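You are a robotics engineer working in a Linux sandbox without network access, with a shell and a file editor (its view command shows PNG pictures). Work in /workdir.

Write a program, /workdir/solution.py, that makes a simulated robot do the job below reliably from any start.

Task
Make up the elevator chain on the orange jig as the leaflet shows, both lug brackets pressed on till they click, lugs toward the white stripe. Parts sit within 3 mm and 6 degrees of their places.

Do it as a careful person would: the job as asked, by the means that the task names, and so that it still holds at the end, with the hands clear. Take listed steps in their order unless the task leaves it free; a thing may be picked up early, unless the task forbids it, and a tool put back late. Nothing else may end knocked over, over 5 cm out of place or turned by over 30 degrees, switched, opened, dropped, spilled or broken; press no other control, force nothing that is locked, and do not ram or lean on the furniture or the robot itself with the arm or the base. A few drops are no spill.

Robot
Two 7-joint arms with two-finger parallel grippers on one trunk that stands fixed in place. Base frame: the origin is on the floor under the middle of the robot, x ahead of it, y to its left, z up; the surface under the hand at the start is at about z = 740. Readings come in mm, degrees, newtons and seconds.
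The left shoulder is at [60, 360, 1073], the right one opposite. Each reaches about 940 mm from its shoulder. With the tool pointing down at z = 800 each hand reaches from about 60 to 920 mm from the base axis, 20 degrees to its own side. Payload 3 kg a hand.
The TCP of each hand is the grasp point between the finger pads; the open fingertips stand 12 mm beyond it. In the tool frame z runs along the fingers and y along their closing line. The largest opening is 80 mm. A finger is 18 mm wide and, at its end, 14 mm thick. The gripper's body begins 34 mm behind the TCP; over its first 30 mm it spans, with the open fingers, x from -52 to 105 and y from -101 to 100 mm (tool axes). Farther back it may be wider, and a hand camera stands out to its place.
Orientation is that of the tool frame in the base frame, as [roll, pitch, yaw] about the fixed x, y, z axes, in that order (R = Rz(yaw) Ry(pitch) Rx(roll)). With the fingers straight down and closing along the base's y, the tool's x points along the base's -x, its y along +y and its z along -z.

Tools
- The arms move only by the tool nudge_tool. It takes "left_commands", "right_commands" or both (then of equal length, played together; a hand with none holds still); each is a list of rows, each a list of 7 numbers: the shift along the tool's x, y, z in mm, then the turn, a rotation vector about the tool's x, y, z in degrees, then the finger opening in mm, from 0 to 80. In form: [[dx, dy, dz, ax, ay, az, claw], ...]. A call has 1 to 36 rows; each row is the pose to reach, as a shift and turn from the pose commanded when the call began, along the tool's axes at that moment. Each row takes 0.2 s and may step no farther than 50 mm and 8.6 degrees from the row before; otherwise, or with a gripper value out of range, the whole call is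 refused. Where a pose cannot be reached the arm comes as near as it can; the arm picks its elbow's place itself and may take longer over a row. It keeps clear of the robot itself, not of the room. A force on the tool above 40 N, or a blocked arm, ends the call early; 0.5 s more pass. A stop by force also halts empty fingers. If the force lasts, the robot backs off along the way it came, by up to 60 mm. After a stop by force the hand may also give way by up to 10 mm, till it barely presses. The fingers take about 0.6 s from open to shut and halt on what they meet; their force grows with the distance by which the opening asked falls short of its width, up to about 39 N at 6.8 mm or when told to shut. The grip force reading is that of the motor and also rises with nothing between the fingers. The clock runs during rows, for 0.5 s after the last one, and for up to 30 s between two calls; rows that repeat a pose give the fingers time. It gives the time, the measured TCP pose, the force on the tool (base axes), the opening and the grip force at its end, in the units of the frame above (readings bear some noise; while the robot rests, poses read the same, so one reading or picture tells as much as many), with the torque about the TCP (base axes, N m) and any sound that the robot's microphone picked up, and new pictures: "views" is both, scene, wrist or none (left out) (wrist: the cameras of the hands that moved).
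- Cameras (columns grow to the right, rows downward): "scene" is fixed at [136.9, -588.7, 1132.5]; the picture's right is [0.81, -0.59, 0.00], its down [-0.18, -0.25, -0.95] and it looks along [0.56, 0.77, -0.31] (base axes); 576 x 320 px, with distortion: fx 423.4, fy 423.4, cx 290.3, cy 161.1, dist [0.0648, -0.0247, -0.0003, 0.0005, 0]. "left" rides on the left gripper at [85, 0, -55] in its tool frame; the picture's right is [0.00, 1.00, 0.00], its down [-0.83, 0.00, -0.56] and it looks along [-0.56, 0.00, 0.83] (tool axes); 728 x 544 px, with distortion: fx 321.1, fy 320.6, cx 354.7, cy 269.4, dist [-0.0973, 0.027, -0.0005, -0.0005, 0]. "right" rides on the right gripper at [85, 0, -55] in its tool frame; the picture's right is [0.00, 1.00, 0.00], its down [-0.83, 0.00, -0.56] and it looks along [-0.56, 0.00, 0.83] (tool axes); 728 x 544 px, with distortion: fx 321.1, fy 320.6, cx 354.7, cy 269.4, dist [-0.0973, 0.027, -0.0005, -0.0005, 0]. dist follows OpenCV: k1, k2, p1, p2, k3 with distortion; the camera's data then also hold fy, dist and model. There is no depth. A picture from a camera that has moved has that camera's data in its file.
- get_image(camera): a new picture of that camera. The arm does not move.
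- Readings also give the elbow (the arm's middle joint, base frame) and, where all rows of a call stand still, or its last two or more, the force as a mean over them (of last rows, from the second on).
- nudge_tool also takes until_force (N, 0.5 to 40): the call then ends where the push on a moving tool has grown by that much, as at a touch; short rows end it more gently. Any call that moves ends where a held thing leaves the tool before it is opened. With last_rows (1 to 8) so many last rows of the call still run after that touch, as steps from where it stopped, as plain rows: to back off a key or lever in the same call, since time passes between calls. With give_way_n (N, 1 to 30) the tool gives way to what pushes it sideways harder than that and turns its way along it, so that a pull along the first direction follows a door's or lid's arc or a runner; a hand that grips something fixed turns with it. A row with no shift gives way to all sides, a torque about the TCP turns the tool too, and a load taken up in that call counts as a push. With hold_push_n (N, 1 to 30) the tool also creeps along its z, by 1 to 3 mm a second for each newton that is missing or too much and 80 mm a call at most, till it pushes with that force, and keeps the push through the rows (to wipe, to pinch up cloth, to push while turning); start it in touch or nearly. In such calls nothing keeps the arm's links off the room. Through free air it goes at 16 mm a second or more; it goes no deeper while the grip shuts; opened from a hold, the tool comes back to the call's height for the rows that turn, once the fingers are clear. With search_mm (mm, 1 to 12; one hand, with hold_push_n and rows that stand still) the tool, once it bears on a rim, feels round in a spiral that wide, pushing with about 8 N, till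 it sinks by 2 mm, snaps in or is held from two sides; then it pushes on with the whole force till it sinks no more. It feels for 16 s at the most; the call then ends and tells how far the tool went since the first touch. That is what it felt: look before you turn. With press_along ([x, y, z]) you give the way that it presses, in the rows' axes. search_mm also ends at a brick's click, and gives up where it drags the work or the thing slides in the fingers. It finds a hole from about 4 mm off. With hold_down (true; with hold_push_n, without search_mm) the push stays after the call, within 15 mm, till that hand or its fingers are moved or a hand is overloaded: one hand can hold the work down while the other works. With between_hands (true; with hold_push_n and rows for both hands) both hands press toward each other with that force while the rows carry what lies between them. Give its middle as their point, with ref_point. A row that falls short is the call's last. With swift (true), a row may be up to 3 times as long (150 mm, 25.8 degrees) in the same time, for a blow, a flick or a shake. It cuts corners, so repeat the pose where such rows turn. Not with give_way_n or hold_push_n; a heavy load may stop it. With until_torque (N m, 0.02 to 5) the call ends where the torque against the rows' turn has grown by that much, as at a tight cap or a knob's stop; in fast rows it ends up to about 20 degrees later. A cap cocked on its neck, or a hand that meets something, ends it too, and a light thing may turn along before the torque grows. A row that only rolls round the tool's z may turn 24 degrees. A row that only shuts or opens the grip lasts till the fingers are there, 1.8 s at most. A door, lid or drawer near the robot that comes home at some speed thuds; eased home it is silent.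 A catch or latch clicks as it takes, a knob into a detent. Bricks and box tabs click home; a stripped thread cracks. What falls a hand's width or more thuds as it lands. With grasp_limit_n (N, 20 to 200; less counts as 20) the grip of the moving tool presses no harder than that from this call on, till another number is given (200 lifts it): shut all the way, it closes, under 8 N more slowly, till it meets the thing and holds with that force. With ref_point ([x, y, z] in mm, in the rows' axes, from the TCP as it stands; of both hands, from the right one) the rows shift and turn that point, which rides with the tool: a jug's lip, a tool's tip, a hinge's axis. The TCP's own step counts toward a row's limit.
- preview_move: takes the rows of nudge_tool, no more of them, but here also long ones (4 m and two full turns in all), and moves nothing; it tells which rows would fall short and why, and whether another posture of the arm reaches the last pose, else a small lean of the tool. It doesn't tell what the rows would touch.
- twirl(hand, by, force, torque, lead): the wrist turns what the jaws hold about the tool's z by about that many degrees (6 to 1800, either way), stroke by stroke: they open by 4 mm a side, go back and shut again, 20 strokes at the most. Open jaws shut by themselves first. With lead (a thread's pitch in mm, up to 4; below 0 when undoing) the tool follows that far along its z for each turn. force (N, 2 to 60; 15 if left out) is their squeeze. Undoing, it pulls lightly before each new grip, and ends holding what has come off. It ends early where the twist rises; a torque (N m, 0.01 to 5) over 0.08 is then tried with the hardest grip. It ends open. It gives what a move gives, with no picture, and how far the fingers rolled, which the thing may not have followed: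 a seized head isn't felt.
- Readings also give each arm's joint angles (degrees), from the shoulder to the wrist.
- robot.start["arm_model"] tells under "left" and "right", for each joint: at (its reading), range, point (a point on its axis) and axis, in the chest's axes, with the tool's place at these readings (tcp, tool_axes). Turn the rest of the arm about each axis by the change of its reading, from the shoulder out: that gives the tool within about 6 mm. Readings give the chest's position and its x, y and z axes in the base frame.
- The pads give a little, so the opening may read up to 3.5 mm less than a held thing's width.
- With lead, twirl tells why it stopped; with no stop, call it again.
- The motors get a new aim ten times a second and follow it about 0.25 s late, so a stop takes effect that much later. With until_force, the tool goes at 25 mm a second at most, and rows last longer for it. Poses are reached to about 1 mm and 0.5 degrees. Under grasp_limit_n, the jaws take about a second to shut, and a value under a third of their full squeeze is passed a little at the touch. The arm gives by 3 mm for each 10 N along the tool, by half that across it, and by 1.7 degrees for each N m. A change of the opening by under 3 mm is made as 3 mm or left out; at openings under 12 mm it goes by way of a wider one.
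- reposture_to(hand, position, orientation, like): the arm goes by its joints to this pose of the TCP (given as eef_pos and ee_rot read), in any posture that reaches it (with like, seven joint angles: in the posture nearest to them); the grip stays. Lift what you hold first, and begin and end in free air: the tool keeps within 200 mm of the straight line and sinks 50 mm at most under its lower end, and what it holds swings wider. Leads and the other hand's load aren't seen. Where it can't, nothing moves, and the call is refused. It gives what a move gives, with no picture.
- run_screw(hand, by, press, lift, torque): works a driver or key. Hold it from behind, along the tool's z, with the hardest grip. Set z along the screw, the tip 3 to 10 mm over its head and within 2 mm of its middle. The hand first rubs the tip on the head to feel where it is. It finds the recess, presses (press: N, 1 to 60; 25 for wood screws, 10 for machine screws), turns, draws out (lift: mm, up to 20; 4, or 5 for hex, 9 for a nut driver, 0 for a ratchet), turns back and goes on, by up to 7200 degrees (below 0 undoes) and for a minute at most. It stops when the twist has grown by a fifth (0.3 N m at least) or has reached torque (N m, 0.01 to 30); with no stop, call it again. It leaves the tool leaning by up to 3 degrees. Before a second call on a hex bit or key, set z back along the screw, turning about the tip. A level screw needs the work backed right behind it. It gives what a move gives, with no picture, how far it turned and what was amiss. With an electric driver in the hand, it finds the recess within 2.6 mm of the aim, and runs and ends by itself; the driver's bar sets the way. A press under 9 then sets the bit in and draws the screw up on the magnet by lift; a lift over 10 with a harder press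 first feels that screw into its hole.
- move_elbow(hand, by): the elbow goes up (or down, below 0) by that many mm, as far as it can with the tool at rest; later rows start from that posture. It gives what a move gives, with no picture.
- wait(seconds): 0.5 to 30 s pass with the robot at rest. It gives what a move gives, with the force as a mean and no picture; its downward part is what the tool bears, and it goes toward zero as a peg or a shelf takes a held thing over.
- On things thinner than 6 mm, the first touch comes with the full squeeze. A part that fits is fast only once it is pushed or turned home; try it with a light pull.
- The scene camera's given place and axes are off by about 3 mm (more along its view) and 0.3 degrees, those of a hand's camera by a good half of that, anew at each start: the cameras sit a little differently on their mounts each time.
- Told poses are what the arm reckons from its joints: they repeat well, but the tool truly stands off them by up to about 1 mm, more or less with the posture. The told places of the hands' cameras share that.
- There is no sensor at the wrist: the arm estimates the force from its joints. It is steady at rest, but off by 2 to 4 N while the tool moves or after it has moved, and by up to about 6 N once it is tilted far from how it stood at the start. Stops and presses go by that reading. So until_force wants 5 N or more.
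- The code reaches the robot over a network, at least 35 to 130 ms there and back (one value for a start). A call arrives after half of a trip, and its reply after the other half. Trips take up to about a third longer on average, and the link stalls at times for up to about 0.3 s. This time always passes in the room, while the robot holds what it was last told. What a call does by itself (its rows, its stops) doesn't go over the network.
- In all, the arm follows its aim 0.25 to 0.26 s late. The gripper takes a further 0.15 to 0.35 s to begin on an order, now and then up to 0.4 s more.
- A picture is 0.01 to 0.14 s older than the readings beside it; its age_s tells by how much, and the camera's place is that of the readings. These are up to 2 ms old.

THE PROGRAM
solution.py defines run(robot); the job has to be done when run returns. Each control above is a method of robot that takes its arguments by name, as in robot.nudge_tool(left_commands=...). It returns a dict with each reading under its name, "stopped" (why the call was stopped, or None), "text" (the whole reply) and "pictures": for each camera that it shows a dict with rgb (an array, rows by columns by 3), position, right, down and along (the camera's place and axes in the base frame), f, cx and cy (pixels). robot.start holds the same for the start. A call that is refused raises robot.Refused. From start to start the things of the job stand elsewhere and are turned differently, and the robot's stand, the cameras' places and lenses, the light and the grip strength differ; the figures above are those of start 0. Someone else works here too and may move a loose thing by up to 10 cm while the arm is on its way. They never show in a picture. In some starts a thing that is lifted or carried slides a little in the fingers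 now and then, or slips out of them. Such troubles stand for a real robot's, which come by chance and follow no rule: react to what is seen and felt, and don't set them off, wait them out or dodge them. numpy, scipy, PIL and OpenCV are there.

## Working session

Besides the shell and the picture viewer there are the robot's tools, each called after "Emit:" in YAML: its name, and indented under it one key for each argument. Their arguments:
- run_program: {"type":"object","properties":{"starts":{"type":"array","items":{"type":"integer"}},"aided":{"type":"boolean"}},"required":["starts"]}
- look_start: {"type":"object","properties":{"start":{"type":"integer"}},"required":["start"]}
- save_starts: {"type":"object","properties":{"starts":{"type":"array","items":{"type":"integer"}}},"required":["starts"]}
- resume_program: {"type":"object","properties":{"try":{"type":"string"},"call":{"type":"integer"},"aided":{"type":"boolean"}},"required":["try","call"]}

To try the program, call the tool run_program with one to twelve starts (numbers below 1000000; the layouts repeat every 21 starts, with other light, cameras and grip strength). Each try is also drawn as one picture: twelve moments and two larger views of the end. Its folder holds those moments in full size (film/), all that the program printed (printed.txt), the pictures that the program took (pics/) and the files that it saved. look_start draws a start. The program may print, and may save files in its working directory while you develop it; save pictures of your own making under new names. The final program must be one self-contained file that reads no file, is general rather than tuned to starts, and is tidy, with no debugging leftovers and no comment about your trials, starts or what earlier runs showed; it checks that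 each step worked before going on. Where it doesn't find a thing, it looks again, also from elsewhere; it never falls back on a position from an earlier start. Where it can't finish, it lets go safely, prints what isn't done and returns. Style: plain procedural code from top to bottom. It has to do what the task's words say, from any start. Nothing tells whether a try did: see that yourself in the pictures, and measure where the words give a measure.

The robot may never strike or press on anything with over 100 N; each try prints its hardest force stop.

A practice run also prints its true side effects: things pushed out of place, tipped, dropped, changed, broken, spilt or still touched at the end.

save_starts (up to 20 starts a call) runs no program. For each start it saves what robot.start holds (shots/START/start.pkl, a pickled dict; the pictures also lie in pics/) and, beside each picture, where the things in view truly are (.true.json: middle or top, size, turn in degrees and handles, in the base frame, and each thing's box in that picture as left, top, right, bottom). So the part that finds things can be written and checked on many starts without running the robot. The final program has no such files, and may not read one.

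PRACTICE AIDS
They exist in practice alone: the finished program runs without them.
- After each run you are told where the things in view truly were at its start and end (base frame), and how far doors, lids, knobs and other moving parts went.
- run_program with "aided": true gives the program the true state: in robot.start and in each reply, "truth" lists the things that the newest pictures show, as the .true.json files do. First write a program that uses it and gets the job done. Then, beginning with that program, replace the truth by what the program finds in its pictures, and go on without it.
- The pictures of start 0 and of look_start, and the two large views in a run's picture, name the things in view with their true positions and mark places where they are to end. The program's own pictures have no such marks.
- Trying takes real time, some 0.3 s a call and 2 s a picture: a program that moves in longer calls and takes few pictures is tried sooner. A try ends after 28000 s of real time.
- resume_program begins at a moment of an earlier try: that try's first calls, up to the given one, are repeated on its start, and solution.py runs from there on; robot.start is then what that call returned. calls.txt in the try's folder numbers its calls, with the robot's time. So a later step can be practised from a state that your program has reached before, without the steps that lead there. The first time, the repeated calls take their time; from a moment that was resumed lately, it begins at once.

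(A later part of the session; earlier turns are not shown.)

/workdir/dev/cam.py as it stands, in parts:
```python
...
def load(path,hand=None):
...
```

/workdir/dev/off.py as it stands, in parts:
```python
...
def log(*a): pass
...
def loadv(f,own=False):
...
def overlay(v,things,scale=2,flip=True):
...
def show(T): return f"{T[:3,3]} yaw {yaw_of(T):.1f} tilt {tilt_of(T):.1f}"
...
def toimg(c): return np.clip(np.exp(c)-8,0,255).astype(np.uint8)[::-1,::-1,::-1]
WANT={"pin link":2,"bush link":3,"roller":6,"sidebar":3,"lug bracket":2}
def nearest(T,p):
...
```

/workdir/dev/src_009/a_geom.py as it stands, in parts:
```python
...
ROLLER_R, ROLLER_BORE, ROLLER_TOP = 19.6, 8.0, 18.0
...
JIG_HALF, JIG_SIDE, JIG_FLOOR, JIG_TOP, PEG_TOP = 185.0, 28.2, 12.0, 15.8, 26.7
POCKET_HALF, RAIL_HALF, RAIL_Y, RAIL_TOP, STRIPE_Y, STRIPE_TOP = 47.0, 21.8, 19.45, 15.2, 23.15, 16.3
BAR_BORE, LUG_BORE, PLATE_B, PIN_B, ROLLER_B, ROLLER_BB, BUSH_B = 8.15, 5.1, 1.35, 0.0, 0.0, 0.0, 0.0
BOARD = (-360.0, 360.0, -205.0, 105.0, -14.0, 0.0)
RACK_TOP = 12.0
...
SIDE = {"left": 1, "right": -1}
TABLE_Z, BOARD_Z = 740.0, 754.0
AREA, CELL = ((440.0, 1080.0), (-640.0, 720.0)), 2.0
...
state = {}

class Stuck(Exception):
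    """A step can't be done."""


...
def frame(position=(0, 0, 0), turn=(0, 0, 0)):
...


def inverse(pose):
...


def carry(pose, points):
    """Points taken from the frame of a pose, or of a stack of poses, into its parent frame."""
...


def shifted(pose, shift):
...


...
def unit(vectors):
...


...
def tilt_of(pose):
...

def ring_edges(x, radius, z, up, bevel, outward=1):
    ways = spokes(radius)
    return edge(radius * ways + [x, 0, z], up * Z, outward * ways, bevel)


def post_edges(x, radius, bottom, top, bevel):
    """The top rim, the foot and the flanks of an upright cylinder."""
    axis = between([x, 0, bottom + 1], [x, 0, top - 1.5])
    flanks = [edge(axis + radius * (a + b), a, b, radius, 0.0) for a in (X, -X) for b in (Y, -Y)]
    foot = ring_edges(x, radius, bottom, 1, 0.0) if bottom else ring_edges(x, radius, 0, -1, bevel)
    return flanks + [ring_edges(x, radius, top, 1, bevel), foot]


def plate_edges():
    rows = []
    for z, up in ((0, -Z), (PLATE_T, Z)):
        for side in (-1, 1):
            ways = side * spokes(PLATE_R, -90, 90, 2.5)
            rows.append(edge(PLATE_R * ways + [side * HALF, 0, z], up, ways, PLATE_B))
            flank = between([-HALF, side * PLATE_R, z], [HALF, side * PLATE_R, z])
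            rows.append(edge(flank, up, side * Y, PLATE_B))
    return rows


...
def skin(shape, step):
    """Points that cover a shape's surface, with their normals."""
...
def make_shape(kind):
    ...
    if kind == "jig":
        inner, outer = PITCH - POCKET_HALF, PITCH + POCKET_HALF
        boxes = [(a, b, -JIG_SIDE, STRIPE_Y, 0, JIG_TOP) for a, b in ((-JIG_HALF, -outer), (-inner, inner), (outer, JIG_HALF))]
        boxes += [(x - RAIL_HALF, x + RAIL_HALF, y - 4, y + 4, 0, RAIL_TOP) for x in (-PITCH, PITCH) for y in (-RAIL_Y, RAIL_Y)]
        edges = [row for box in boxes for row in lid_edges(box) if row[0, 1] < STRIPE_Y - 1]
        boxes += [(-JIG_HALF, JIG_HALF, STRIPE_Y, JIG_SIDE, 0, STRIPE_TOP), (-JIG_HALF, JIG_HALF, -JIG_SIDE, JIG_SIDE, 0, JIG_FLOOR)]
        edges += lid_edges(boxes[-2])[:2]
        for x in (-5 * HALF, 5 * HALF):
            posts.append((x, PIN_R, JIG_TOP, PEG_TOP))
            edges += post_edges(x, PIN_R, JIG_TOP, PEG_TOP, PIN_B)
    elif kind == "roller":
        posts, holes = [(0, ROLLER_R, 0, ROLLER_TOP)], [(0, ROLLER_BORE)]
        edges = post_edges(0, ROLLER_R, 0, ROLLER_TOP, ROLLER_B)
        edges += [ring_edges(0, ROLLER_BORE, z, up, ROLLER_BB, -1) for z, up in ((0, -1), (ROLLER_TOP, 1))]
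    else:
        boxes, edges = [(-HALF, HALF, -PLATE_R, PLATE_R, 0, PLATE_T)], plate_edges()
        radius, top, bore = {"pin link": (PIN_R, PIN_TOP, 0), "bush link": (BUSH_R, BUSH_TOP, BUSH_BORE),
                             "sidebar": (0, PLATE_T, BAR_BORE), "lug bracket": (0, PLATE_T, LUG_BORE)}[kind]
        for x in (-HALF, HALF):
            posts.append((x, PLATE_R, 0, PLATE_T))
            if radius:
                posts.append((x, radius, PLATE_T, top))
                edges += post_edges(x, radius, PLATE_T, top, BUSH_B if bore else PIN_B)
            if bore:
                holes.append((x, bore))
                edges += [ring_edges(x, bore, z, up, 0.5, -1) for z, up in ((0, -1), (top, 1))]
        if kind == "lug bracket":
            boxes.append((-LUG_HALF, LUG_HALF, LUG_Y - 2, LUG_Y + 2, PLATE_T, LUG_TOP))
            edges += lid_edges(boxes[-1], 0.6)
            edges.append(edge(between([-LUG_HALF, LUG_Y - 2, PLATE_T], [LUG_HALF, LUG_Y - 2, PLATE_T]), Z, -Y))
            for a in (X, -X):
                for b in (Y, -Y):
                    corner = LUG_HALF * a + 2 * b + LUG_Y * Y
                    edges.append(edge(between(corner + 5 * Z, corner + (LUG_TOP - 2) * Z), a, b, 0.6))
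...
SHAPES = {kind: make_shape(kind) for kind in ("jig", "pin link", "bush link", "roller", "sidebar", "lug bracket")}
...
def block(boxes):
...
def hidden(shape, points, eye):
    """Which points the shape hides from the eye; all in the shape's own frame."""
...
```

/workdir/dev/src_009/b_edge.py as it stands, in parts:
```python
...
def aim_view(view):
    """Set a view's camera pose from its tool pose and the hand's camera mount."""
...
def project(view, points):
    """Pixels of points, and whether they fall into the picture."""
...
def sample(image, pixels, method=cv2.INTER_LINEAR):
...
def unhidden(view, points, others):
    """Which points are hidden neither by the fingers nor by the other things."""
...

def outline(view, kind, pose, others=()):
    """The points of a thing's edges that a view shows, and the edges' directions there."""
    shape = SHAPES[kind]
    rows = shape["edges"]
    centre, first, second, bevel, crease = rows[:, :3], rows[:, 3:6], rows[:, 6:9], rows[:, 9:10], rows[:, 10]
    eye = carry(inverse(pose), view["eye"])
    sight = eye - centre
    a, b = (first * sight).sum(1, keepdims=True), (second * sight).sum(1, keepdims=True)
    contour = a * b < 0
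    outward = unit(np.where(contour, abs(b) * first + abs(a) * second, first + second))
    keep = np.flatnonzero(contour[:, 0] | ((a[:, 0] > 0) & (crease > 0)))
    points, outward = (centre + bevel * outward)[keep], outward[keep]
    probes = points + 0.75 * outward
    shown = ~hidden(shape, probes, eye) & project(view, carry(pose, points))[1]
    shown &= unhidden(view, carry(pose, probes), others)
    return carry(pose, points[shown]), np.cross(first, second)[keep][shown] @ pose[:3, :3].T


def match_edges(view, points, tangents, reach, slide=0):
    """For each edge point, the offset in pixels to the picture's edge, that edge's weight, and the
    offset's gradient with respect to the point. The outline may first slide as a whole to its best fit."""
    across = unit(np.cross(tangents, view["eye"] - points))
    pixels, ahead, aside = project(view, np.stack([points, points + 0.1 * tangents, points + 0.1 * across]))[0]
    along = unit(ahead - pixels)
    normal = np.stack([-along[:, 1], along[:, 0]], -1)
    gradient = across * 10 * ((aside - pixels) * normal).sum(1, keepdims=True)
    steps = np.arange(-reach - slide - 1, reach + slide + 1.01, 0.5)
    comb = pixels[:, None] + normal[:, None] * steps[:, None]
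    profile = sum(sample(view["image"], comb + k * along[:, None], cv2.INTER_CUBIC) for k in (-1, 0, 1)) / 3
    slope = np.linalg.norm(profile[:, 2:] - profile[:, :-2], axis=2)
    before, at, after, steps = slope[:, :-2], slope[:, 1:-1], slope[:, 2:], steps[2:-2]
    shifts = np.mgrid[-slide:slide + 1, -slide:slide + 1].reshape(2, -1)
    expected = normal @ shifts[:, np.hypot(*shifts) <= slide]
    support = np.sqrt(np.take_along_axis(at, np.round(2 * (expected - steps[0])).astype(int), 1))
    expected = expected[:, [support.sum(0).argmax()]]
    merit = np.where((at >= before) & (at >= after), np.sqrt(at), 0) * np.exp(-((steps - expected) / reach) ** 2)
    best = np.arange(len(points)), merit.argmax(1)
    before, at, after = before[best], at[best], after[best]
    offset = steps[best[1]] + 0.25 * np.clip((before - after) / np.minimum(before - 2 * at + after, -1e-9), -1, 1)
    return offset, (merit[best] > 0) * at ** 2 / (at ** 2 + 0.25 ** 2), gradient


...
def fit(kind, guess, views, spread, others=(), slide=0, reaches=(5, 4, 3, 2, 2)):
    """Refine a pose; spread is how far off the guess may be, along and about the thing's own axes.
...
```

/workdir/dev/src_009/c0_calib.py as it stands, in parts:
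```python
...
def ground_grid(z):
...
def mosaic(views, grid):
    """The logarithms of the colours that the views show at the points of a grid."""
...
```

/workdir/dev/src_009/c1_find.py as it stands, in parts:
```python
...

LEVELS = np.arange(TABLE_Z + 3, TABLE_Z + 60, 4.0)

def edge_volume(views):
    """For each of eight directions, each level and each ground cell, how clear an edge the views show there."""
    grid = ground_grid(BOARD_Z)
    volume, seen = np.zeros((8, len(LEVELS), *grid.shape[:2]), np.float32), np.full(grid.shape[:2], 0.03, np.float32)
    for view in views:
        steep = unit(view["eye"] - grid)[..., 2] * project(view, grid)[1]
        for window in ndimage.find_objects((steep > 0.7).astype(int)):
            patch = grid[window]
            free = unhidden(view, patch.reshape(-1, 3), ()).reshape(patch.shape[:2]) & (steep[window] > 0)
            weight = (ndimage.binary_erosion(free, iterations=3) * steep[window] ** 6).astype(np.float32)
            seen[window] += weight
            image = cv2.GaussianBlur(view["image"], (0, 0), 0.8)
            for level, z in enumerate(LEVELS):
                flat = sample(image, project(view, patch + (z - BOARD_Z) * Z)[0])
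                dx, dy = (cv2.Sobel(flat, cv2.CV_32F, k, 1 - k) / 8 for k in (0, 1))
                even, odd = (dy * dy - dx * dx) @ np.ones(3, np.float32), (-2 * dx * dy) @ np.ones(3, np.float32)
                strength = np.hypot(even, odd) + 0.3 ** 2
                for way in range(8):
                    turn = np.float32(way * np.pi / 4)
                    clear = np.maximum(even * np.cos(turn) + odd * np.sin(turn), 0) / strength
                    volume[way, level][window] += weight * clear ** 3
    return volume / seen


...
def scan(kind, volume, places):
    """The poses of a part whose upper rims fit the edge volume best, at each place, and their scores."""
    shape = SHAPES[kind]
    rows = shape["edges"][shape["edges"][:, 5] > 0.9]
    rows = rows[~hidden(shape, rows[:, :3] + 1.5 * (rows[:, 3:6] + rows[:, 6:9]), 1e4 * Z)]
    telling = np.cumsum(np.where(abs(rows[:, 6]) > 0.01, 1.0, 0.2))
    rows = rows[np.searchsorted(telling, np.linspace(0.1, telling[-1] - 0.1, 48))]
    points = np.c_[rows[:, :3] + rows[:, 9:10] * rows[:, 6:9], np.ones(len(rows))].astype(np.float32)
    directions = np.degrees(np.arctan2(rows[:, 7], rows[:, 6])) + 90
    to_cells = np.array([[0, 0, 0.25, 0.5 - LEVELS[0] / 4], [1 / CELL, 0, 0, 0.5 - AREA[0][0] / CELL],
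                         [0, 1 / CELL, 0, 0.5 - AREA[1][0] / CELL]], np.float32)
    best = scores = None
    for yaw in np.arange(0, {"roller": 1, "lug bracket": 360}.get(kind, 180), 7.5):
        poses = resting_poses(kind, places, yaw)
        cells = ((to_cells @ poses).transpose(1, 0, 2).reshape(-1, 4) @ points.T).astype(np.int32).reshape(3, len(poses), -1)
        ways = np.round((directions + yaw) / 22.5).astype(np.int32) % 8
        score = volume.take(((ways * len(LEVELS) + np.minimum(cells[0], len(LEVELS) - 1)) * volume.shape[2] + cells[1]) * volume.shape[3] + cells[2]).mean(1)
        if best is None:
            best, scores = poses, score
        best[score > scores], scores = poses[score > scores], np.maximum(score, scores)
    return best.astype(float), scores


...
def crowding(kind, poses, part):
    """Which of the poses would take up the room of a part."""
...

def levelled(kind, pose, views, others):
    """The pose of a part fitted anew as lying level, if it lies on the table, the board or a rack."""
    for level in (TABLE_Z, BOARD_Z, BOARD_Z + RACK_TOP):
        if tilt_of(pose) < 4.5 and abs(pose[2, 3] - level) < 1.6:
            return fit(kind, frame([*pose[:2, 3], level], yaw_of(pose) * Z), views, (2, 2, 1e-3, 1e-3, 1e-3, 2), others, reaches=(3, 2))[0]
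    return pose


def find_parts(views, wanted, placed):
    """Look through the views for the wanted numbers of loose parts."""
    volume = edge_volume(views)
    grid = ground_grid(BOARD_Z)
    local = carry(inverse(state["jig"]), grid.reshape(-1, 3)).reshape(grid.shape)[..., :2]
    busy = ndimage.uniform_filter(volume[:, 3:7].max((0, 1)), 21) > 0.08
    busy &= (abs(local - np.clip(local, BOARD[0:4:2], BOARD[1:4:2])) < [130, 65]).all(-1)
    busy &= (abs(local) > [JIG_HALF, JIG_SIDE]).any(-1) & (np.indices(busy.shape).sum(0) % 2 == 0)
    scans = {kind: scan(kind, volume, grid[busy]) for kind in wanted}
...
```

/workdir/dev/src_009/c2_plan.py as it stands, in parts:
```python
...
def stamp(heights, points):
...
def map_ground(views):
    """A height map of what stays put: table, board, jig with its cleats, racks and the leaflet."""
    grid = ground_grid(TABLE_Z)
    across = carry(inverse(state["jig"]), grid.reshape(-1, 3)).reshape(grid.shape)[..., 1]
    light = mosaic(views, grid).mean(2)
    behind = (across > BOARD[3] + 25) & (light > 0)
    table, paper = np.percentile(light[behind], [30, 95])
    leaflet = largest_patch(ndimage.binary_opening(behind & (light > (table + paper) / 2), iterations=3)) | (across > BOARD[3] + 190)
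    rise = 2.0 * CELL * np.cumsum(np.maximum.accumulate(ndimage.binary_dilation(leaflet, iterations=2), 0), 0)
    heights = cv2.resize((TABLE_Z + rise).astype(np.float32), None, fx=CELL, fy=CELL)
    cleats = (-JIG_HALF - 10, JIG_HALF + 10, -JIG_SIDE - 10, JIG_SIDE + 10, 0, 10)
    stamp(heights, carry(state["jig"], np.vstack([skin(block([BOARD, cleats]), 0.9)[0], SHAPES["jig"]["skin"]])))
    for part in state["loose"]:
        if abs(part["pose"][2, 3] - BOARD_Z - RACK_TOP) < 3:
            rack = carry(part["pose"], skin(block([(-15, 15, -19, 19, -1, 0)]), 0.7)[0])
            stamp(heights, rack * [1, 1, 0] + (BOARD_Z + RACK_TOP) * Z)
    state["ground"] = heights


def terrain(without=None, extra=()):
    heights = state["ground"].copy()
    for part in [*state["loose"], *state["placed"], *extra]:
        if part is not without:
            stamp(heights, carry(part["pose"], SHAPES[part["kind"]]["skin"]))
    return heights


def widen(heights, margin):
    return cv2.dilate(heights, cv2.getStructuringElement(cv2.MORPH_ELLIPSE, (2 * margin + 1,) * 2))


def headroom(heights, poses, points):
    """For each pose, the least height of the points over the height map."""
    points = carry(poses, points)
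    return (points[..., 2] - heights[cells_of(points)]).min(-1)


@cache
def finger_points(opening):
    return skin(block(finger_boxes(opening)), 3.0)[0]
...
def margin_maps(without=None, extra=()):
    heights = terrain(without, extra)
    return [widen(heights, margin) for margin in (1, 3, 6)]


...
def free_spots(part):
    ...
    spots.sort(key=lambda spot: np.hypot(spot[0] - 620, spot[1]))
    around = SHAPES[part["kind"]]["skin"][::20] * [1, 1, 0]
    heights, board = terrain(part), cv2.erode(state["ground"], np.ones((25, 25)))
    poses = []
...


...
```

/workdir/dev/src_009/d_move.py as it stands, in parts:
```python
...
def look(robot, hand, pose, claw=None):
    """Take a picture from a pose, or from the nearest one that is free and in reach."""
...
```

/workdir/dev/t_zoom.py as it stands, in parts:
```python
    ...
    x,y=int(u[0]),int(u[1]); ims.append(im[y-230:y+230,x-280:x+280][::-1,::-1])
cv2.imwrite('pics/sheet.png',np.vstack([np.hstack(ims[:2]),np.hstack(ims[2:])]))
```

```bash
cd /workdir; python3 - <<'E'
import re
def sub(f,a,b,n=1):
    s=open(f).read(); assert s.count(a)>=1,(f,a); 
    if n: assert s.count(a)==n,(f,a,s.count(a))
    open(f,'w').write(s.replace(a,b))
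g='src/a_geom.py'
sub(g,'BAR_BORE, LUG_BORE, PLATE_B, PIN_B, ROLLER_B, ROLLER_BB, BUSH_B = 8.15, 5.1, 1.35, 0.0, 0.0, 0.0, 0.0','BAR_BORE, LUG_BORE, PLATE_BEVEL = 8.15, 5.1, 1.35')
sub(g,'PLATE_B)','PLATE_BEVEL)',2)
sub(g,'def ring_edges(x, radius, z, up, bevel, outward=1):','def ring_edges(x, radius, z, up, outward=1, bevel=0.0):')
sub(g,'def post_edges(x, radius, bottom, top, bevel):','def post_edges(x, radius, bottom, top):')
sub(g,'''    foot = ring_edges(x, radius, bottom, 1, 0.0) if bottom else ring_edges(x, radius, 0, -1, bevel)
    return flanks + [ring_edges(x, radius, top, 1, bevel), foot]''','''    return flanks + [ring_edges(x, radius, top, 1), ring_edges(x, radius, bottom, 1 if bottom else -1)]''')
sub(g,', PEG_TOP, PIN_B)',', PEG_TOP)')
sub(g,', ROLLER_TOP, ROLLER_B)',', ROLLER_TOP)')
sub(g,'z, up, ROLLER_BB, -1)','z, up, -1)')
sub(g,', top, BUSH_B if bore else PIN_B)',', top)')
sub(g,'z, up, 0.5, -1)','z, up, -1, 0.5)')
sub(g,'''class Stuck(Exception):
    """A step can't be done."""
''','''class Setback(Exception):
    """A step went wrong, so the parts have to be looked for again."""


class Stuck(Exception):
    """The job can't be finished."""
''')
b='src/b_edge.py'
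s=open(b).read()
i=s.index('def outline('); j=s.index('def match_edges')
s=s[:i]+'''def edges_seen(shape, eye):
    """The points of a shape's edges that show to an eye, points just outside them, and the edges' directions."""
    rows = shape["edges"]
    centre, first, second, bevel, crease = rows[:, :3], rows[:, 3:6], rows[:, 6:9], rows[:, 9:10], rows[:, 10]
    sight = eye - centre
    a, b = (first * sight).sum(1, keepdims=True), (second * sight).sum(1, keepdims=True)
    contour = a * b < 0
    outward = unit(np.where(contour, abs(b) * first + abs(a) * second, first + second))
    points = centre + bevel * outward
    probes = points + 0.75 * outward
    keep = np.flatnonzero(contour[:, 0] | ((a[:, 0] > 0) & (crease > 0)))
    keep = keep[~hidden(shape, probes[keep], eye)]
    return points[keep], probes[keep], np.cross(first[keep], second[keep])


def outline(view, kind, pose, others=()):
    """The points of a thing's edges that a view shows, and the edges' directions there."""
    points, probes, tangents = edges_seen(SHAPES[kind], carry(inverse(pose), view["eye"]))
    points = carry(pose, points)
    pixels, shown = project(view, points)
    shown &= unhidden(view, carry(pose, probes), others)
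    if "open" in view:
        shown[shown] = view["open"][pixel_cells(pixels[shown])] > 0
    return points[shown], tangents[shown] @ pose[:3, :3].T


def pixel_cells(pixels):
    return tuple(np.round(pixels[:, ::-1]).astype(int).T)


def blind_to(view, things):
    """The view with the edges of known things masked out."""
    mask = np.ones(view["image"].shape[:2], np.float32)
    for thing in things:
        mask[pixel_cells(project(view, outline(view, thing["kind"], thing["pose"])[0])[0])] = 0
    return dict(view, open=cv2.erode(mask, np.ones((5, 5))))


'''+s[j:]
open(b,'w').write(s)

c='src/c1_find.py'
sub(c,'LEVELS = np.arange(TABLE_Z + 3, TABLE_Z + 60, 4.0)','LEVELS = np.arange(TABLE_Z + 3, TABLE_Z + 85, 4.0)\nSURE = 0.56')
sub(c,'For each of eight directions, each level and each ground cell','For each level, each of eight directions and each ground cell')
sub(c,'np.zeros((8, len(LEVELS), *grid.shape[:2]), np.float32)','np.zeros((len(LEVELS), 8, *grid.shape[:2]), np.float32)')
sub(c,'''                flat = sample(image, project(view, patch + (z - BOARD_Z) * Z)[0])
''','''                pixels = project(view, patch + (z - BOARD_Z) * Z)[0]
                flat = sample(image, pixels)
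                share = weight * sample(view["open"], pixels) if "open" in view else weight
''')
sub(c,'volume[way, level][window] += weight * clear ** 3\n    return volume / seen','volume[level, way][window] += share * clear * clear * clear\n    volume /= seen\n    return volume')
sub(c,'((ways * len(LEVELS) + np.minimum(cells[0], len(LEVELS) - 1)) * volume.shape[2]','((cells[0] * 8 + ways) * volume.shape[2]')
s=open(c).read()
i=s.index('def find_parts')
s=s[:i]+'''def try_pose(kind, guess, views, others):
    """A candidate for a part, fitted to the views that look down on it."""
    near = [view for view in views if unit(view["eye"] - guess[:3, 3])[2] > 0.65]
    pose, quality, count = fit(kind, guess, near, (4, 4, 4, 10, 10, 6), neighbours(guess, others), slide=4)
    return {"kind": kind, "pose": face_up(kind, pose), "quality": quality * min(count / 150, 1)}


def best_of(found, wanted):
    found = sorted(found, key=lambda part: -part["quality"])
    return [part for kind, number in wanted.items() for part in [p for p in found if p["kind"] == kind][:number]]


def find_upright(views, wanted):
    """Look for the wanted numbers of parts that lie the right way up beside the jig."""
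    volume = edge_volume(views)
    grid = ground_grid(BOARD_Z)
    local = carry(inverse(state["jig"]), grid.reshape(-1, 3)).reshape(grid.shape)[..., :2]
    busy = ndimage.uniform_filter(volume[3:7].max((0, 1)), 21) > 0.08
    busy &= (abs(local - np.clip(local, BOARD[0:4:2], BOARD[1:4:2])) < [130, 65]).all(-1)
    busy &= (abs(local) > [JIG_HALF, JIG_SIDE]).any(-1) & (np.indices(busy.shape).sum(0) % 2 == 0)
    scans = {kind: scan(kind, volume, grid[busy]) for kind in wanted}
    found = []
    for _ in range(45):
        poses, scores = max(scans.values(), key=lambda pair: pair[1].max())
        site, top = poses[scores.argmax(), :3, 3], scores.max()
        trials = []
        for kind, (poses, scores) in scans.items():
            here = np.linalg.norm(poses[:, :2, 3] - site[:2], axis=1) < 9
            if scores[here].max() > 0.6 * top:
                for flip in (0, 180) if kind == "lug bracket" else (0,):
                    trials.append(try_pose(kind, poses[(scores * here).argmax()] @ frame(turn=flip * Z), views, state["placed"]))
                scores[here] = 0
        best = max(trials, key=lambda trial: trial["quality"], default=None)
        if best and best["quality"] > 0.48:
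            found.append(dict(best, pose=levelled(best["kind"], best["pose"], views, state["placed"])))
            for kind, (poses, scores) in scans.items():
                scores[crowding(kind, poses, best)] = 0
        sure = [part["kind"] for part in found if part["quality"] > SURE]
        if all(sure.count(kind) >= number for kind, number in wanted.items()):
            break
    return best_of(found, wanted)


def scan_tumbled(kind, volume, sites):
    """For each way in which a part may have fallen, its best pose among the sites (level, x and y cells); the best first."""
    shape, results = SHAPES[kind], []
    strides = np.array(volume.strides) // volume.itemsize
    bases = (sites @ strides[[0, 2, 3]]).astype(np.int32)
    for pitch in (0,) if kind == "roller" else (0, -18, 18, -38, 38):
        for roll in (0, -25, 25, -50, 50, -85, 85) + (() if kind in REVERSIBLE else (-106, 106, -135, 135, 180)):
            attitude = frame(turn=pitch * Y) @ frame(turn=roll * X) @ frame(-shape["middle"])
            attitude[2, 3] -= carry(attitude, shape["skin"])[:, 2].min()
            points, _, tangents = edges_seen(shape, carry(inverse(attitude), 1e4 * Z))
            telling = np.cumsum(np.hypot(*(tangents @ attitude[:3, :3].T)[:, :2].T) * np.where(abs(tangents[:, 0]) > 0.9999, 0.4, 1.0))
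            chosen = np.searchsorted(telling, np.linspace(0.1, telling[-1] - 0.1, 56))
            for yaw in np.arange(0, 360 if kind == "lug bracket" else 180, 7.5):
                pose = frame(turn=yaw * Z) @ attitude
                spots, along = carry(pose, points[chosen]), tangents[chosen] @ pose[:3, :3].T
                ways = np.round(np.degrees(np.arctan2(along[:, 1], along[:, 0])) / 22.5) % 8
                offsets = np.round(np.c_[np.maximum(spots[:, 2] - 1, 0) / 4, ways, spots[:, :2] / CELL]) @ strides
                scores = volume.take(offsets.astype(np.int32)[:, None] + bases, mode="clip").mean(0)
                level, x, y = sites[scores.argmax()]
                results.append((scores.max(), shifted(pose, [AREA[0][0] + CELL * x, AREA[1][0] + CELL * y, LEVELS[level] - 1])))
    return [pose for _, pose in sorted(results, key=lambda result: -result[0])]


def find_tumbled(views, kind, known):
    """Look for a part in any attitude, also on the jig, among the edges that the known parts don't explain."""
    views = [blind_to(view, [{"kind": "jig", "pose": state["jig"]}, *known]) for view in views]
    volume = edge_volume(views)
    heights = terrain(known)[::int(CELL), ::int(CELL)]
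    busy = ndimage.uniform_filter(volume[2:14].max(1).mean(0), 21) > 0.07
    busy &= (np.indices(busy.shape).sum(0) % 2 == 0) & (ndimage.minimum_filter(state["ground"][::2, ::2], 9, mode="constant", cval=1e3) < BOARD_Z + 25)
    busy[:24], busy[:, :24], busy[:, -24:] = False, False, False
    low, high = ndimage.minimum_filter(heights, 45), ndimage.maximum_filter(heights, 25)
    sites = np.array([(level, *cell) for level in (0, 3, 5, 7, 9, 11, 13, 15)
                      for cell in np.argwhere(busy & (low < LEVELS[level] + 4) & (high > LEVELS[level] - 6))])
    state["nsites"] = len(sites)  #D
    marks, tried, trials = SHAPES[kind]["middle"] + [[30, 0, 0], [-30, 0, 0], [0, 0, 20], [0, 0, 0]], np.zeros((0, 4, 3)), []
    for guess in scan_tumbled(kind, volume, sites) if len(sites) else ():
        gaps = np.linalg.norm(tried - carry(guess, marks), axis=2)
        if len(trials) < 40 and (gaps[:, 3] < 30).sum() < 12 and (gaps.max(1) > 9).all():
            tried = np.vstack([tried, [carry(guess, marks)]])
            trials.append(try_pose(kind, guess, views, known))
    state["trials"] = list(trials)  #D
    trials = [try_pose(kind, trial["pose"], views, known) for trial in best_of(trials, {kind: 5})]
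    return [trial for trial in best_of(trials, {kind: 1}) if trial["quality"] > 0.45]


def find_parts(views, wanted):
    """Look through the views for the wanted numbers of loose parts."""
    upright = find_upright(views, wanted)
    found = [part for part in upright if part["quality"] > SURE]
    for kind, number in wanted.items():
        for _ in range(number - sum(part["kind"] == kind for part in found)):
            doubtful = [part for part in upright if part["kind"] == kind and not any(crowding(kind, part["pose"][None], other)[0] for other in found)]
            best = best_of(doubtful + find_tumbled(views, kind, state["placed"] + found), {kind: 1})
            if not best:
                break
            found += best
    return found


'''
s=s.replace('''def levelled(''','''def neighbours(pose, parts):
    return [part for part in parts if 0 < np.linalg.norm(part["pose"][:3, 3] - pose[:3, 3]) < 130]


def face_up(kind, pose):
    """The same pose with the upper face counted as the top, for a part that is alike on both faces."""
    if kind in REVERSIBLE and pose[2, 2] < 0:
        return pose @ frame(2 * SHAPES[kind]["middle"], 180 * X)
    return pose


def levelled(''').replace('SURE = 0.56','SURE = 0.56\nREVERSIBLE = ("roller", "sidebar")')
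open(c,'w').write(s)

p='src/c2_plan.py'
s=open(p).read()
i=s.index('    for part in state["loose"]:\n        if abs(part["pose"][2, 3] - BOARD_Z - RACK_TOP)'); j=s.index('def widen')
s=s[:i]+'''    state["ground"] = heights


def map_racks():
    for part in state["loose"]:
        if abs(part["pose"][2, 3] - BOARD_Z - RACK_TOP) < 3:
            rack = carry(part["pose"], skin(block([(-15, 15, -19, 19, -1, 0)]), 0.7)[0])
            stamp(state["ground"], rack * [1, 1, 0] + (BOARD_Z + RACK_TOP) * Z)


def all_parts(without=None):
    return [part for part in state["loose"] + state["placed"] if part is not without]


def terrain(parts):
    """The height map with parts lying on it."""
    heights = state["ground"].copy()
    for part in parts:
        stamp(heights, carry(part["pose"], SHAPES[part["kind"]]["skin"]))
    return heights


'''+s[j:]
s=s.replace('    heights = terrain(without, extra)\n','    heights = terrain([*all_parts(without), *extra])\n').replace('heights, board = terrain(part), ','heights, board = terrain(all_parts(part)), ')
s=s.replace('table, board, jig with its cleats, racks and the leaflet','table, board, jig with its cleats, and the leaflet')
open(p,'w').write(s)
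E
cat > dev/t_tumble.py <<'E'
exec(open('/workdir/dev/off.py').read())
def survey_views(r,t):
    L=[l.split() for l in open(f'runs/{r}/log.txt')]
    ks=[int(w[2]) for w in L if w[1]=='view' and int(w[0])<=t][-9:]
    V=[loadv(f'runs/{r}/v{k:03d}.pkl',True) for k in ks]; d=pickle.load(open(f'runs/{r}/v{ks[-1]:03d}.pkl','rb'))
    state.update(placed=d['placed'],loose=d['loose'],jig=d['jig'],ground=np.load(f'runs/{r}/ground.npz')['g'])
    T={(t['name'],tuple(t['centre'])):t for v in V for t in v['truth'] or []}
    return V,list(T.values()),ks
if __name__=='__main__':
  for a in sys.argv[1:]:
    r,t=a.split('@'); V,T,ks=survey_views(r,int(t))
    wanted={k:n-sum(p['kind']==k for p in state['placed']) for k,n in WANT.items()}
    t0=time.time(); state['trials']=[]; F=find_parts(V,wanted); print(a,ks[0],'time',round(time.time()-t0,1),'sites',state.get('nsites'),'found',len(F),'of',sum(wanted.values()))
    for p in F:
        tt,d=nearest(T,p)
        if tilt_of(p['pose'])>45 or np.linalg.norm(d)>2.5 or p['quality']<.58 or p is F[-1]: print('  ',p['kind'],show(p['pose']),round(p['quality'],2),tt['name'],tt['centre'],tt['tilt'],d)
    print('   trials',[(round(float(p['quality']),2),int(np.linalg.norm(nearest(T,p)[1])),int(tilt_of(p['pose']))) for p in state['trials']])
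E
export OMP_NUM_THREADS=1; python3 dev/t_tumble.py 009_start1@331 009_start1@397 & python3 dev/t_tumble.py 009_start4@234 009_start4@303; wait
```

```text
009_start1@331 39 time 111.3 sites 116304 found 13 of 13
   bush link [987.97 141.62 776.44] yaw 1.3 tilt 106.5 0.63 chain roller [858.0, 238.0, 763.0] 0 [128.37 -83.69   9.64]
   trials [(0.3, 463, 110), (0.29, 386, 86), (0.35, 421, 104), (0.27, 403, 110), (0.52, 457, 76), (0.38, 408, 109), (0.31, 389, 91), (0.36, 76, 110), (0.3, 149, 82), (0.28, 384, 92), (0.44, 447, 102), (0.34, 150, 81), (0.41, 153, 81), (0.27, 455, 78), (0.29, 77, 109), (0.38, 461, 102), (0.38, 5, 95), (0.2, 454, 85), (0.27, 93, 97), (0.32, 149, 84), (0.24, 147, 84), (0.25, 80, 116), (0.27, 462, 85), (0.47, 520, 89), (0.31, 390, 91), (0.34, 380, 79), (0.4, 378, 77), (0.52, 153, 107), (0.3, 443, 104), (0.46, 376, 101), (0.24, 501, 88), (0.32, 37, 84), (0.33, 527, 90), (0.33, 89, 111), (0.55, 147, 97), (0.4, 151, 81), (0.27, 455, 100), (0.36, 385, 87), (0.17, 374, 88), (0.54, 153, 97)]
009_start1@397 48 time 122.0 sites 114852 found 13 of 13
   bush link [724.23 654.47 766.84] yaw 129.2 tilt 90.7 0.53 chain roller [858.0, 238.0, 763.0] 0 [-144.15  408.07    3.67]
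   trials [(0.49, 442, 86), (0.48, 393, 86), (0.48, 443, 93), (0.51, 434, 86), (0.4, 430, 85), (0.45, 397, 91), (0.51, 398, 100), (0.4, 423, 91), (0.48, 448, 86), (0.51, 398, 100), (0.29, 448, 85), (0.46, 441, 93), (0.38, 395, 101), (0.55, 433, 85), (0.26, 404, 87), (0.5, 452, 93), (0.32, 499, 90), (0.37, 5, 91), (0.52, 434, 89), (0.46, 489, 89), (0.34, 18, 88), (0.33, 449, 86), (0.33, 93, 109), (0.43, 442, 90), (0.34, 10, 88), (0.28, 432, 84), (0.51, 5, 171), (0.34, 394, 91), (0.4, 407, 87), (0.34, 402, 83), (0.54, 491, 89), (0.34, 446, 89), (0.29, 426, 89), (0.53, 433, 90), (0.52, 450, 90), (0.31, 444, 87), (0.27, 73, 110), (0.3, 394, 89), (0.52, 391, 100), (0.32, 9, 78)]
009_start4@234 31 time 110.2 sites 118343 found 14 of 14
   bush link [841.8  220.69 769.26] yaw 107.1 tilt 107.3 0.73 bush link [830.0, 217.0, 765.0] 108 [-0.4  -0.02  0.29]
   trials [(0.73, 0, 107), (0.5, 3, 106), (0.32, 178, 85), (0.44, 283, 103), (0.43, 45, 107), (0.37, 134, 100), (0.35, 89, 110), (0.59, 6, 106), (0.38, 285, 101), (0.35, 176, 103), (0.42, 290, 105), (0.49, 144, 87), (0.38, 132, 99), (0.5, 138, 87), (0.55, 150, 83), (0.36, 176, 86), (0.45, 179, 93), (0.25, 110, 106), (0.28, 193, 87), (0.52, 21, 106), (0.25, 77, 110), (0.34, 140, 98), (0.57, 162, 83), (0.51, 2, 96), (0.36, 12, 85), (0.41, 47, 107), (0.31, 52, 104), (0.41, 181, 86), (0.3, 86, 111), (0.35, 129, 84), (0.42, 310, 84), (0.27, 143, 84), (0.47, 69, 104), (0.34, 290, 100), (0.33, 129, 101), (0.56, 167, 84), (0.0, 192, 85), (0.45, 18, 103), (0.31, 171, 108), (0.0, 198, 85)]
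009_start4@303 40 time 194.9 sites 116470 found 14 of 14
   bush link [841.97 220.57 769.16] yaw 106.9 tilt 107.4 0.7 bush link [830.0, 217.0, 765.0] 108 [-0.23 -0.1   0.17]
   trials [(0.32, 87, 110), (0.7, 0, 107), (0.33, 100, 109), (0.32, 212, 103), (0.28, 83, 110), (0.46, 179, 99), (0.31, 61, 116), (0.28, 175, 99), (0.48, 175, 80), (0.35, 191, 85), (0.4, 97, 111), (0.29, 181, 101), (0.49, 5, 106), (0.35, 83, 108), (0.31, 212, 86), (0.49, 2, 91), (0.4, 178, 82), (0.35, 163, 86), (0.36, 22, 106), (0.35, 148, 86), (0.43, 5, 85), (0.37, 181, 99), (0.31, 178, 78), (0.44, 9, 105), (0.19, 219, 89), (0.45, 6, 109), (0.28, 203, 86), (0.37, 43, 85), (0.36, 20, 86), (0.35, 2, 48), (0.49, 18, 105), (0.29, 142, 86), (0.3, 61, 107), (0.33, 43, 87), (0.22, 220, 90), (0.31, 60, 103), (0.26, 199, 99), (0.37, 44, 105), (0.38, 37, 84), (0.38, 40, 91)]
```

```bash
cd /workdir; cat > dev/t_busy.py <<'E'
import sys; A=sys.argv[1:]; __name__='x'
exec(open('/workdir/dev/t_tumble.py').read())
ims=[]
for a in A:
    r,t=a.split('@'); V,T,ks=survey_views(r,int(t))
    wanted={k:n-sum(p['kind']==k for p in state['placed']) for k,n in WANT.items()}
    t0=time.time(); F=[p for p in find_upright(V,wanted) if p['quality']>SURE]; t1=time.time()
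    B=[blind_to(v,[dict(kind='jig',pose=state['jig'])]+F+state['placed']) for v in V]; vol=edge_volume(B); print(t1-t0,time.time()-t1)
    m=vol[2:14].max(1).mean(0); b=ndimage.uniform_filter(m,21)
    g=lambda x:cv2.cvtColor(np.clip(x*255,0,255).astype(np.uint8),cv2.COLOR_GRAY2BGR)[::-1,::-1]
    col=cv2.applyColorMap(np.clip(b*255/.3,0,255).astype(np.uint8),cv2.COLORMAP_JET)[::-1,::-1]
    ims.append(np.vstack([toimg(mosaic(V,ground_grid(762))),g(vol[5].max(0)*1.5),col]))
cv2.imwrite('pics/sheet.png',np.hstack(ims))
E
export OMP_NUM_THREADS=1; python3 dev/t_busy.py 009_start1@331 009_start4@234
```

```text
31.131603956222534 2.4757959842681885
25.488161325454712 2.5159239768981934
```

View /workdir/pics/sheet.png

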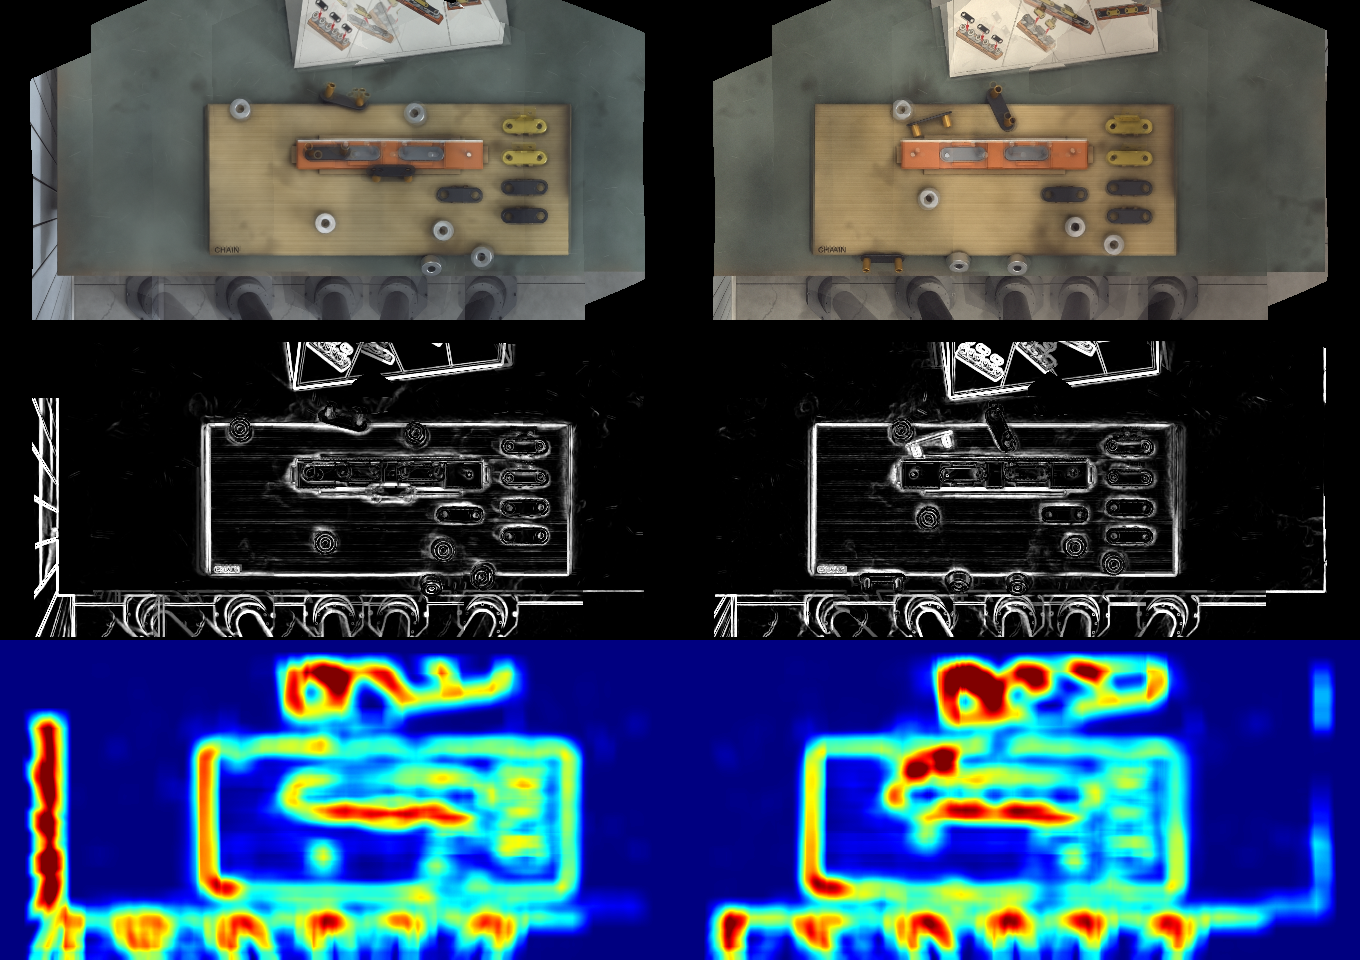

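```bash
cd /workdir; python3 - <<'E'
c='src/c1_find.py'
s=open(c).read()
i=s.index('def find_tumbled'); j=s.index('    marks, tried, trials')
s=s[:i]+'''def find_tumbled(views, kind, known):
    """Look for a part in any attitude, also on the jig, where the work place has changed since the first look."""
    change = mosaic(views, ground_grid(BOARD_Z + 8)) - state["first look"]
    changed = ndimage.binary_opening(abs(change - np.median(change, (0, 1))).max(2) > 0.16)
    changed[:int((TABLE_EDGE - AREA[0][0]) / CELL)] = False
    changed &= state["ground"][::2, ::2] < BOARD_Z + 30
    views = [blind_to(view, [{"kind": "jig", "pose": state["jig"]}, *known]) for view in views]
    volume = edge_volume(views)
    volume *= ndimage.binary_dilation(changed, iterations=3)
    busy = ndimage.uniform_filter(volume[2:14].max(1).mean(0), 21)
    busy = (busy > 0.04) & (busy > 0.6 * ndimage.maximum_filter(busy, 31)) & (np.indices(busy.shape).sum(0) % 2 == 0)
    heights = terrain(known)
    low, high = ndimage.minimum_filter(heights[::2, ::2], 45), ndimage.maximum_filter(heights[::2, ::2], 25)
    sites = np.array([(level, *cell) for level in (0, 3, 5, 7, 9, 11, 13, 15)
                      for cell in np.argwhere(busy & (low < LEVELS[level] + 4) & (high > LEVELS[level] - 6))])
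    state["nsites"], state["dbg"] = len(sites), (changed, volume[5].max(0), busy)  #D
'''+s[j:]
open(c,'w').write(s)
g='src/a_geom.py'
s=open(g).read(); s=s.replace('TABLE_Z, BOARD_Z = 740.0, 754.0','TABLE_EDGE, TABLE_Z, BOARD_Z = 505.0, 740.0, 754.0'); open(g,'w').write(s)
f='dev/t_tumble.py'
s=open(f).read()
s=s.replace("    T={(t","    state['first look']=mosaic([loadv(f'runs/{r}/v{k:03d}.pkl',True) for k in range(9)] and first(r,ks[-1]),ground_grid(BOARD_Z+8))\n    T={(t").replace("def survey_views","def first(r,k):\n    V=[loadv(f'runs/{r}/v{i:03d}.pkl',True) for i in range(9)]\n    for i in range(k,k-9,-1): loadv(f'runs/{r}/v{i:03d}.pkl',True)\n    return [aim_view(v) for v in V]\ndef survey_views").replace("[loadv(f'runs/{r}/v{k:03d}.pkl',True) for k in range(9)] and ","")
s=s.replace("    for p in F:","    if 'dbg' in state:\n        g=lambda x:cv2.cvtColor(np.clip(x*255.,0,255).astype(np.uint8),cv2.COLOR_GRAY2BGR)[::-1,::-1]\n        a_,b_,c_=state.pop('dbg'); im=g(b_*1.5).copy(); im[...,0]|=g(a_*.5)[...,0]; im[...,2]|=g(c_*.8)[...,0]; cv2.imwrite(f'pics/dbg_{a}.png',np.hstack([toimg(mosaic(V,ground_grid(762))),im]))\n    for p in F:")
s=s.replace("for p in state['trials']])","for p in state['trials'] if p['quality']>.45], [i for i,p in enumerate(state['trials']) if p['quality']>.45])")
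open(f,'w').write(s)
E
export OMP_NUM_THREADS=1; python3 dev/t_tumble.py 009_start1@331 009_start1@397 & python3 dev/t_tumble.py 009_start4@234 009_start4@637; wait; python3 -c "
import cv2,numpy as np
cv2.imwrite('pics/sheet.png',np.vstack([cv2.imread(f'pics/dbg_009_start{a}.png') for a in ('1@331','1@397','4@637')]))"
```

```text
009_start4@234 31 time 64.9 sites 7239 found 14 of 14
   bush link [841.76 220.66 769.28] yaw 107.1 tilt 107.5 0.73 bush link [830.0, 217.0, 765.0] 108 [-0.43 -0.03  0.26]
   trials [(0.73, 0, 107), (0.5, 3, 106), (0.59, 6, 106), (0.51, 2, 96), (0.52, 21, 106), (0.45, 18, 103), (0.47, 9, 109), (0.47, 202, 94)] [0, 1, 2, 4, 5, 7, 12, 15]
009_start4@637 86 time 59.2 sites 28801 found 12 of 12
   bush link [841.77 220.93 770.46] yaw 107.2 tilt 107.5 0.7 bush link [830.0, 217.0, 765.0] 108 [-0.4   0.22  1.44]
   trials [(0.69, 1, 107), (0.55, 9, 104), (0.54, 4, 106), (0.45, 424, 76), (0.46, 16, 99)] [0, 1, 3, 10, 12]
009_start1@331 39 time 66.3 sites 8432 found 12 of 13
   lug bracket [ 824.95 -330.5   766.  ] yaw -90.1 tilt 0.0 0.63 lug bracket [825.0, -330.0, 781.0] 0 [-0.05 -0.5  -0.25]
   trials [] []
009_start1@397 48 time 66.6 sites 39586 found 13 of 13
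   bush link [956.42 667.45 770.49] yaw 22.6 tilt 90.3 0.64 chain roller [858.0, 238.0, 763.0] 0 [103.45 417.09   7.41]
   trials [(0.48, 393, 86), (0.49, 442, 86), (0.45, 397, 91), (0.51, 398, 100), (0.47, 447, 93), (0.51, 398, 100), (0.51, 434, 86), (0.46, 398, 92), (0.55, 433, 85), (0.5, 452, 93), (0.52, 434, 89), (0.51, 5, 171), (0.46, 489, 89), (0.54, 491, 89), (0.53, 433, 90), (0.52, 450, 90), (0.52, 391, 100), (0.61, 431, 89)] [0, 1, 3, 4, 7, 8, 9, 11, 13, 15, 18, 24, 25, 29, 32, 33, 36, 39]
```

View /workdir/pics/sheet.png

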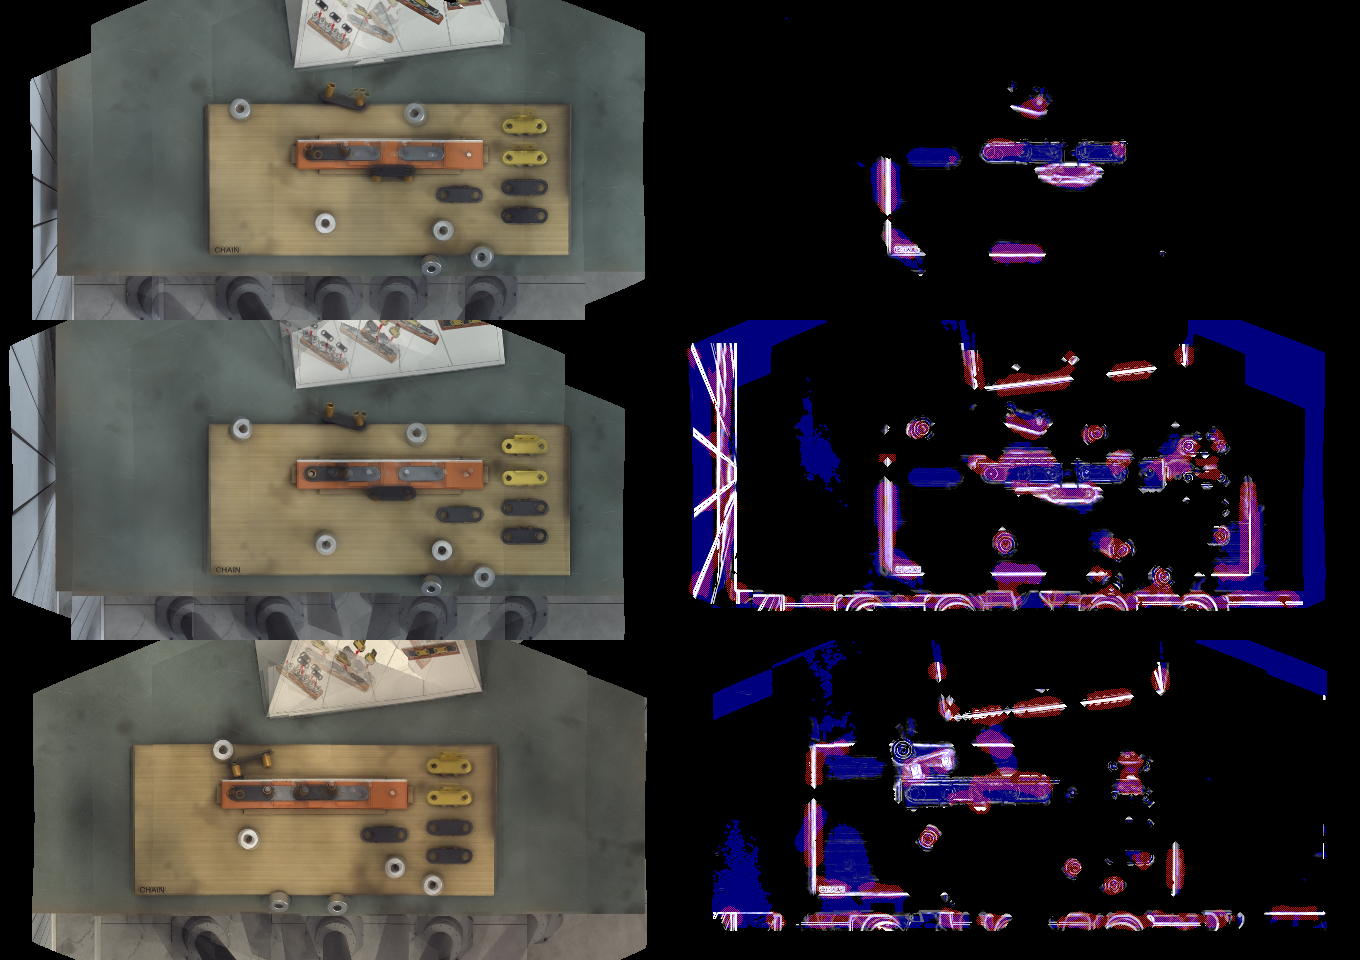

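```bash
cd /workdir; cat > dev/t_crop.py <<'E'
import sys; A=sys.argv[1:]; __name__='x'
exec(open('/workdir/dev/t_tumble.py').read())
r,t=A[0].split('@'); V,T,ks=survey_views(r,int(t)); c=np.array(eval(A[1]),float)
print([ (t['name'],t['centre'],t['yaw'],t['tilt']) for t in T if np.linalg.norm(c-t['centre'])<25])
V=sorted(V,key=lambda v:-unit(v['eye']-c)[2])[:4]
things=eval(A[2]) if len(A)>2 else []
ims=[]
for v in V:
    u=project(v,c[None])[0][0]*4; im=cv2.copyMakeBorder(overlay(v,things,4,False),400,400,400,400,0); x,y=int(u[0])+400,int(u[1])+400
    ims.append(im[y-300:y+300,x-190:x+190])
cv2.imwrite('pics/sheet.png',np.hstack(ims))
E
python3 dev/t_crop.py 009_start1@331 720,-67,767
```

```text
[('bush link', [727.0, -65.0, 769.0], -90.0, 149)]
```

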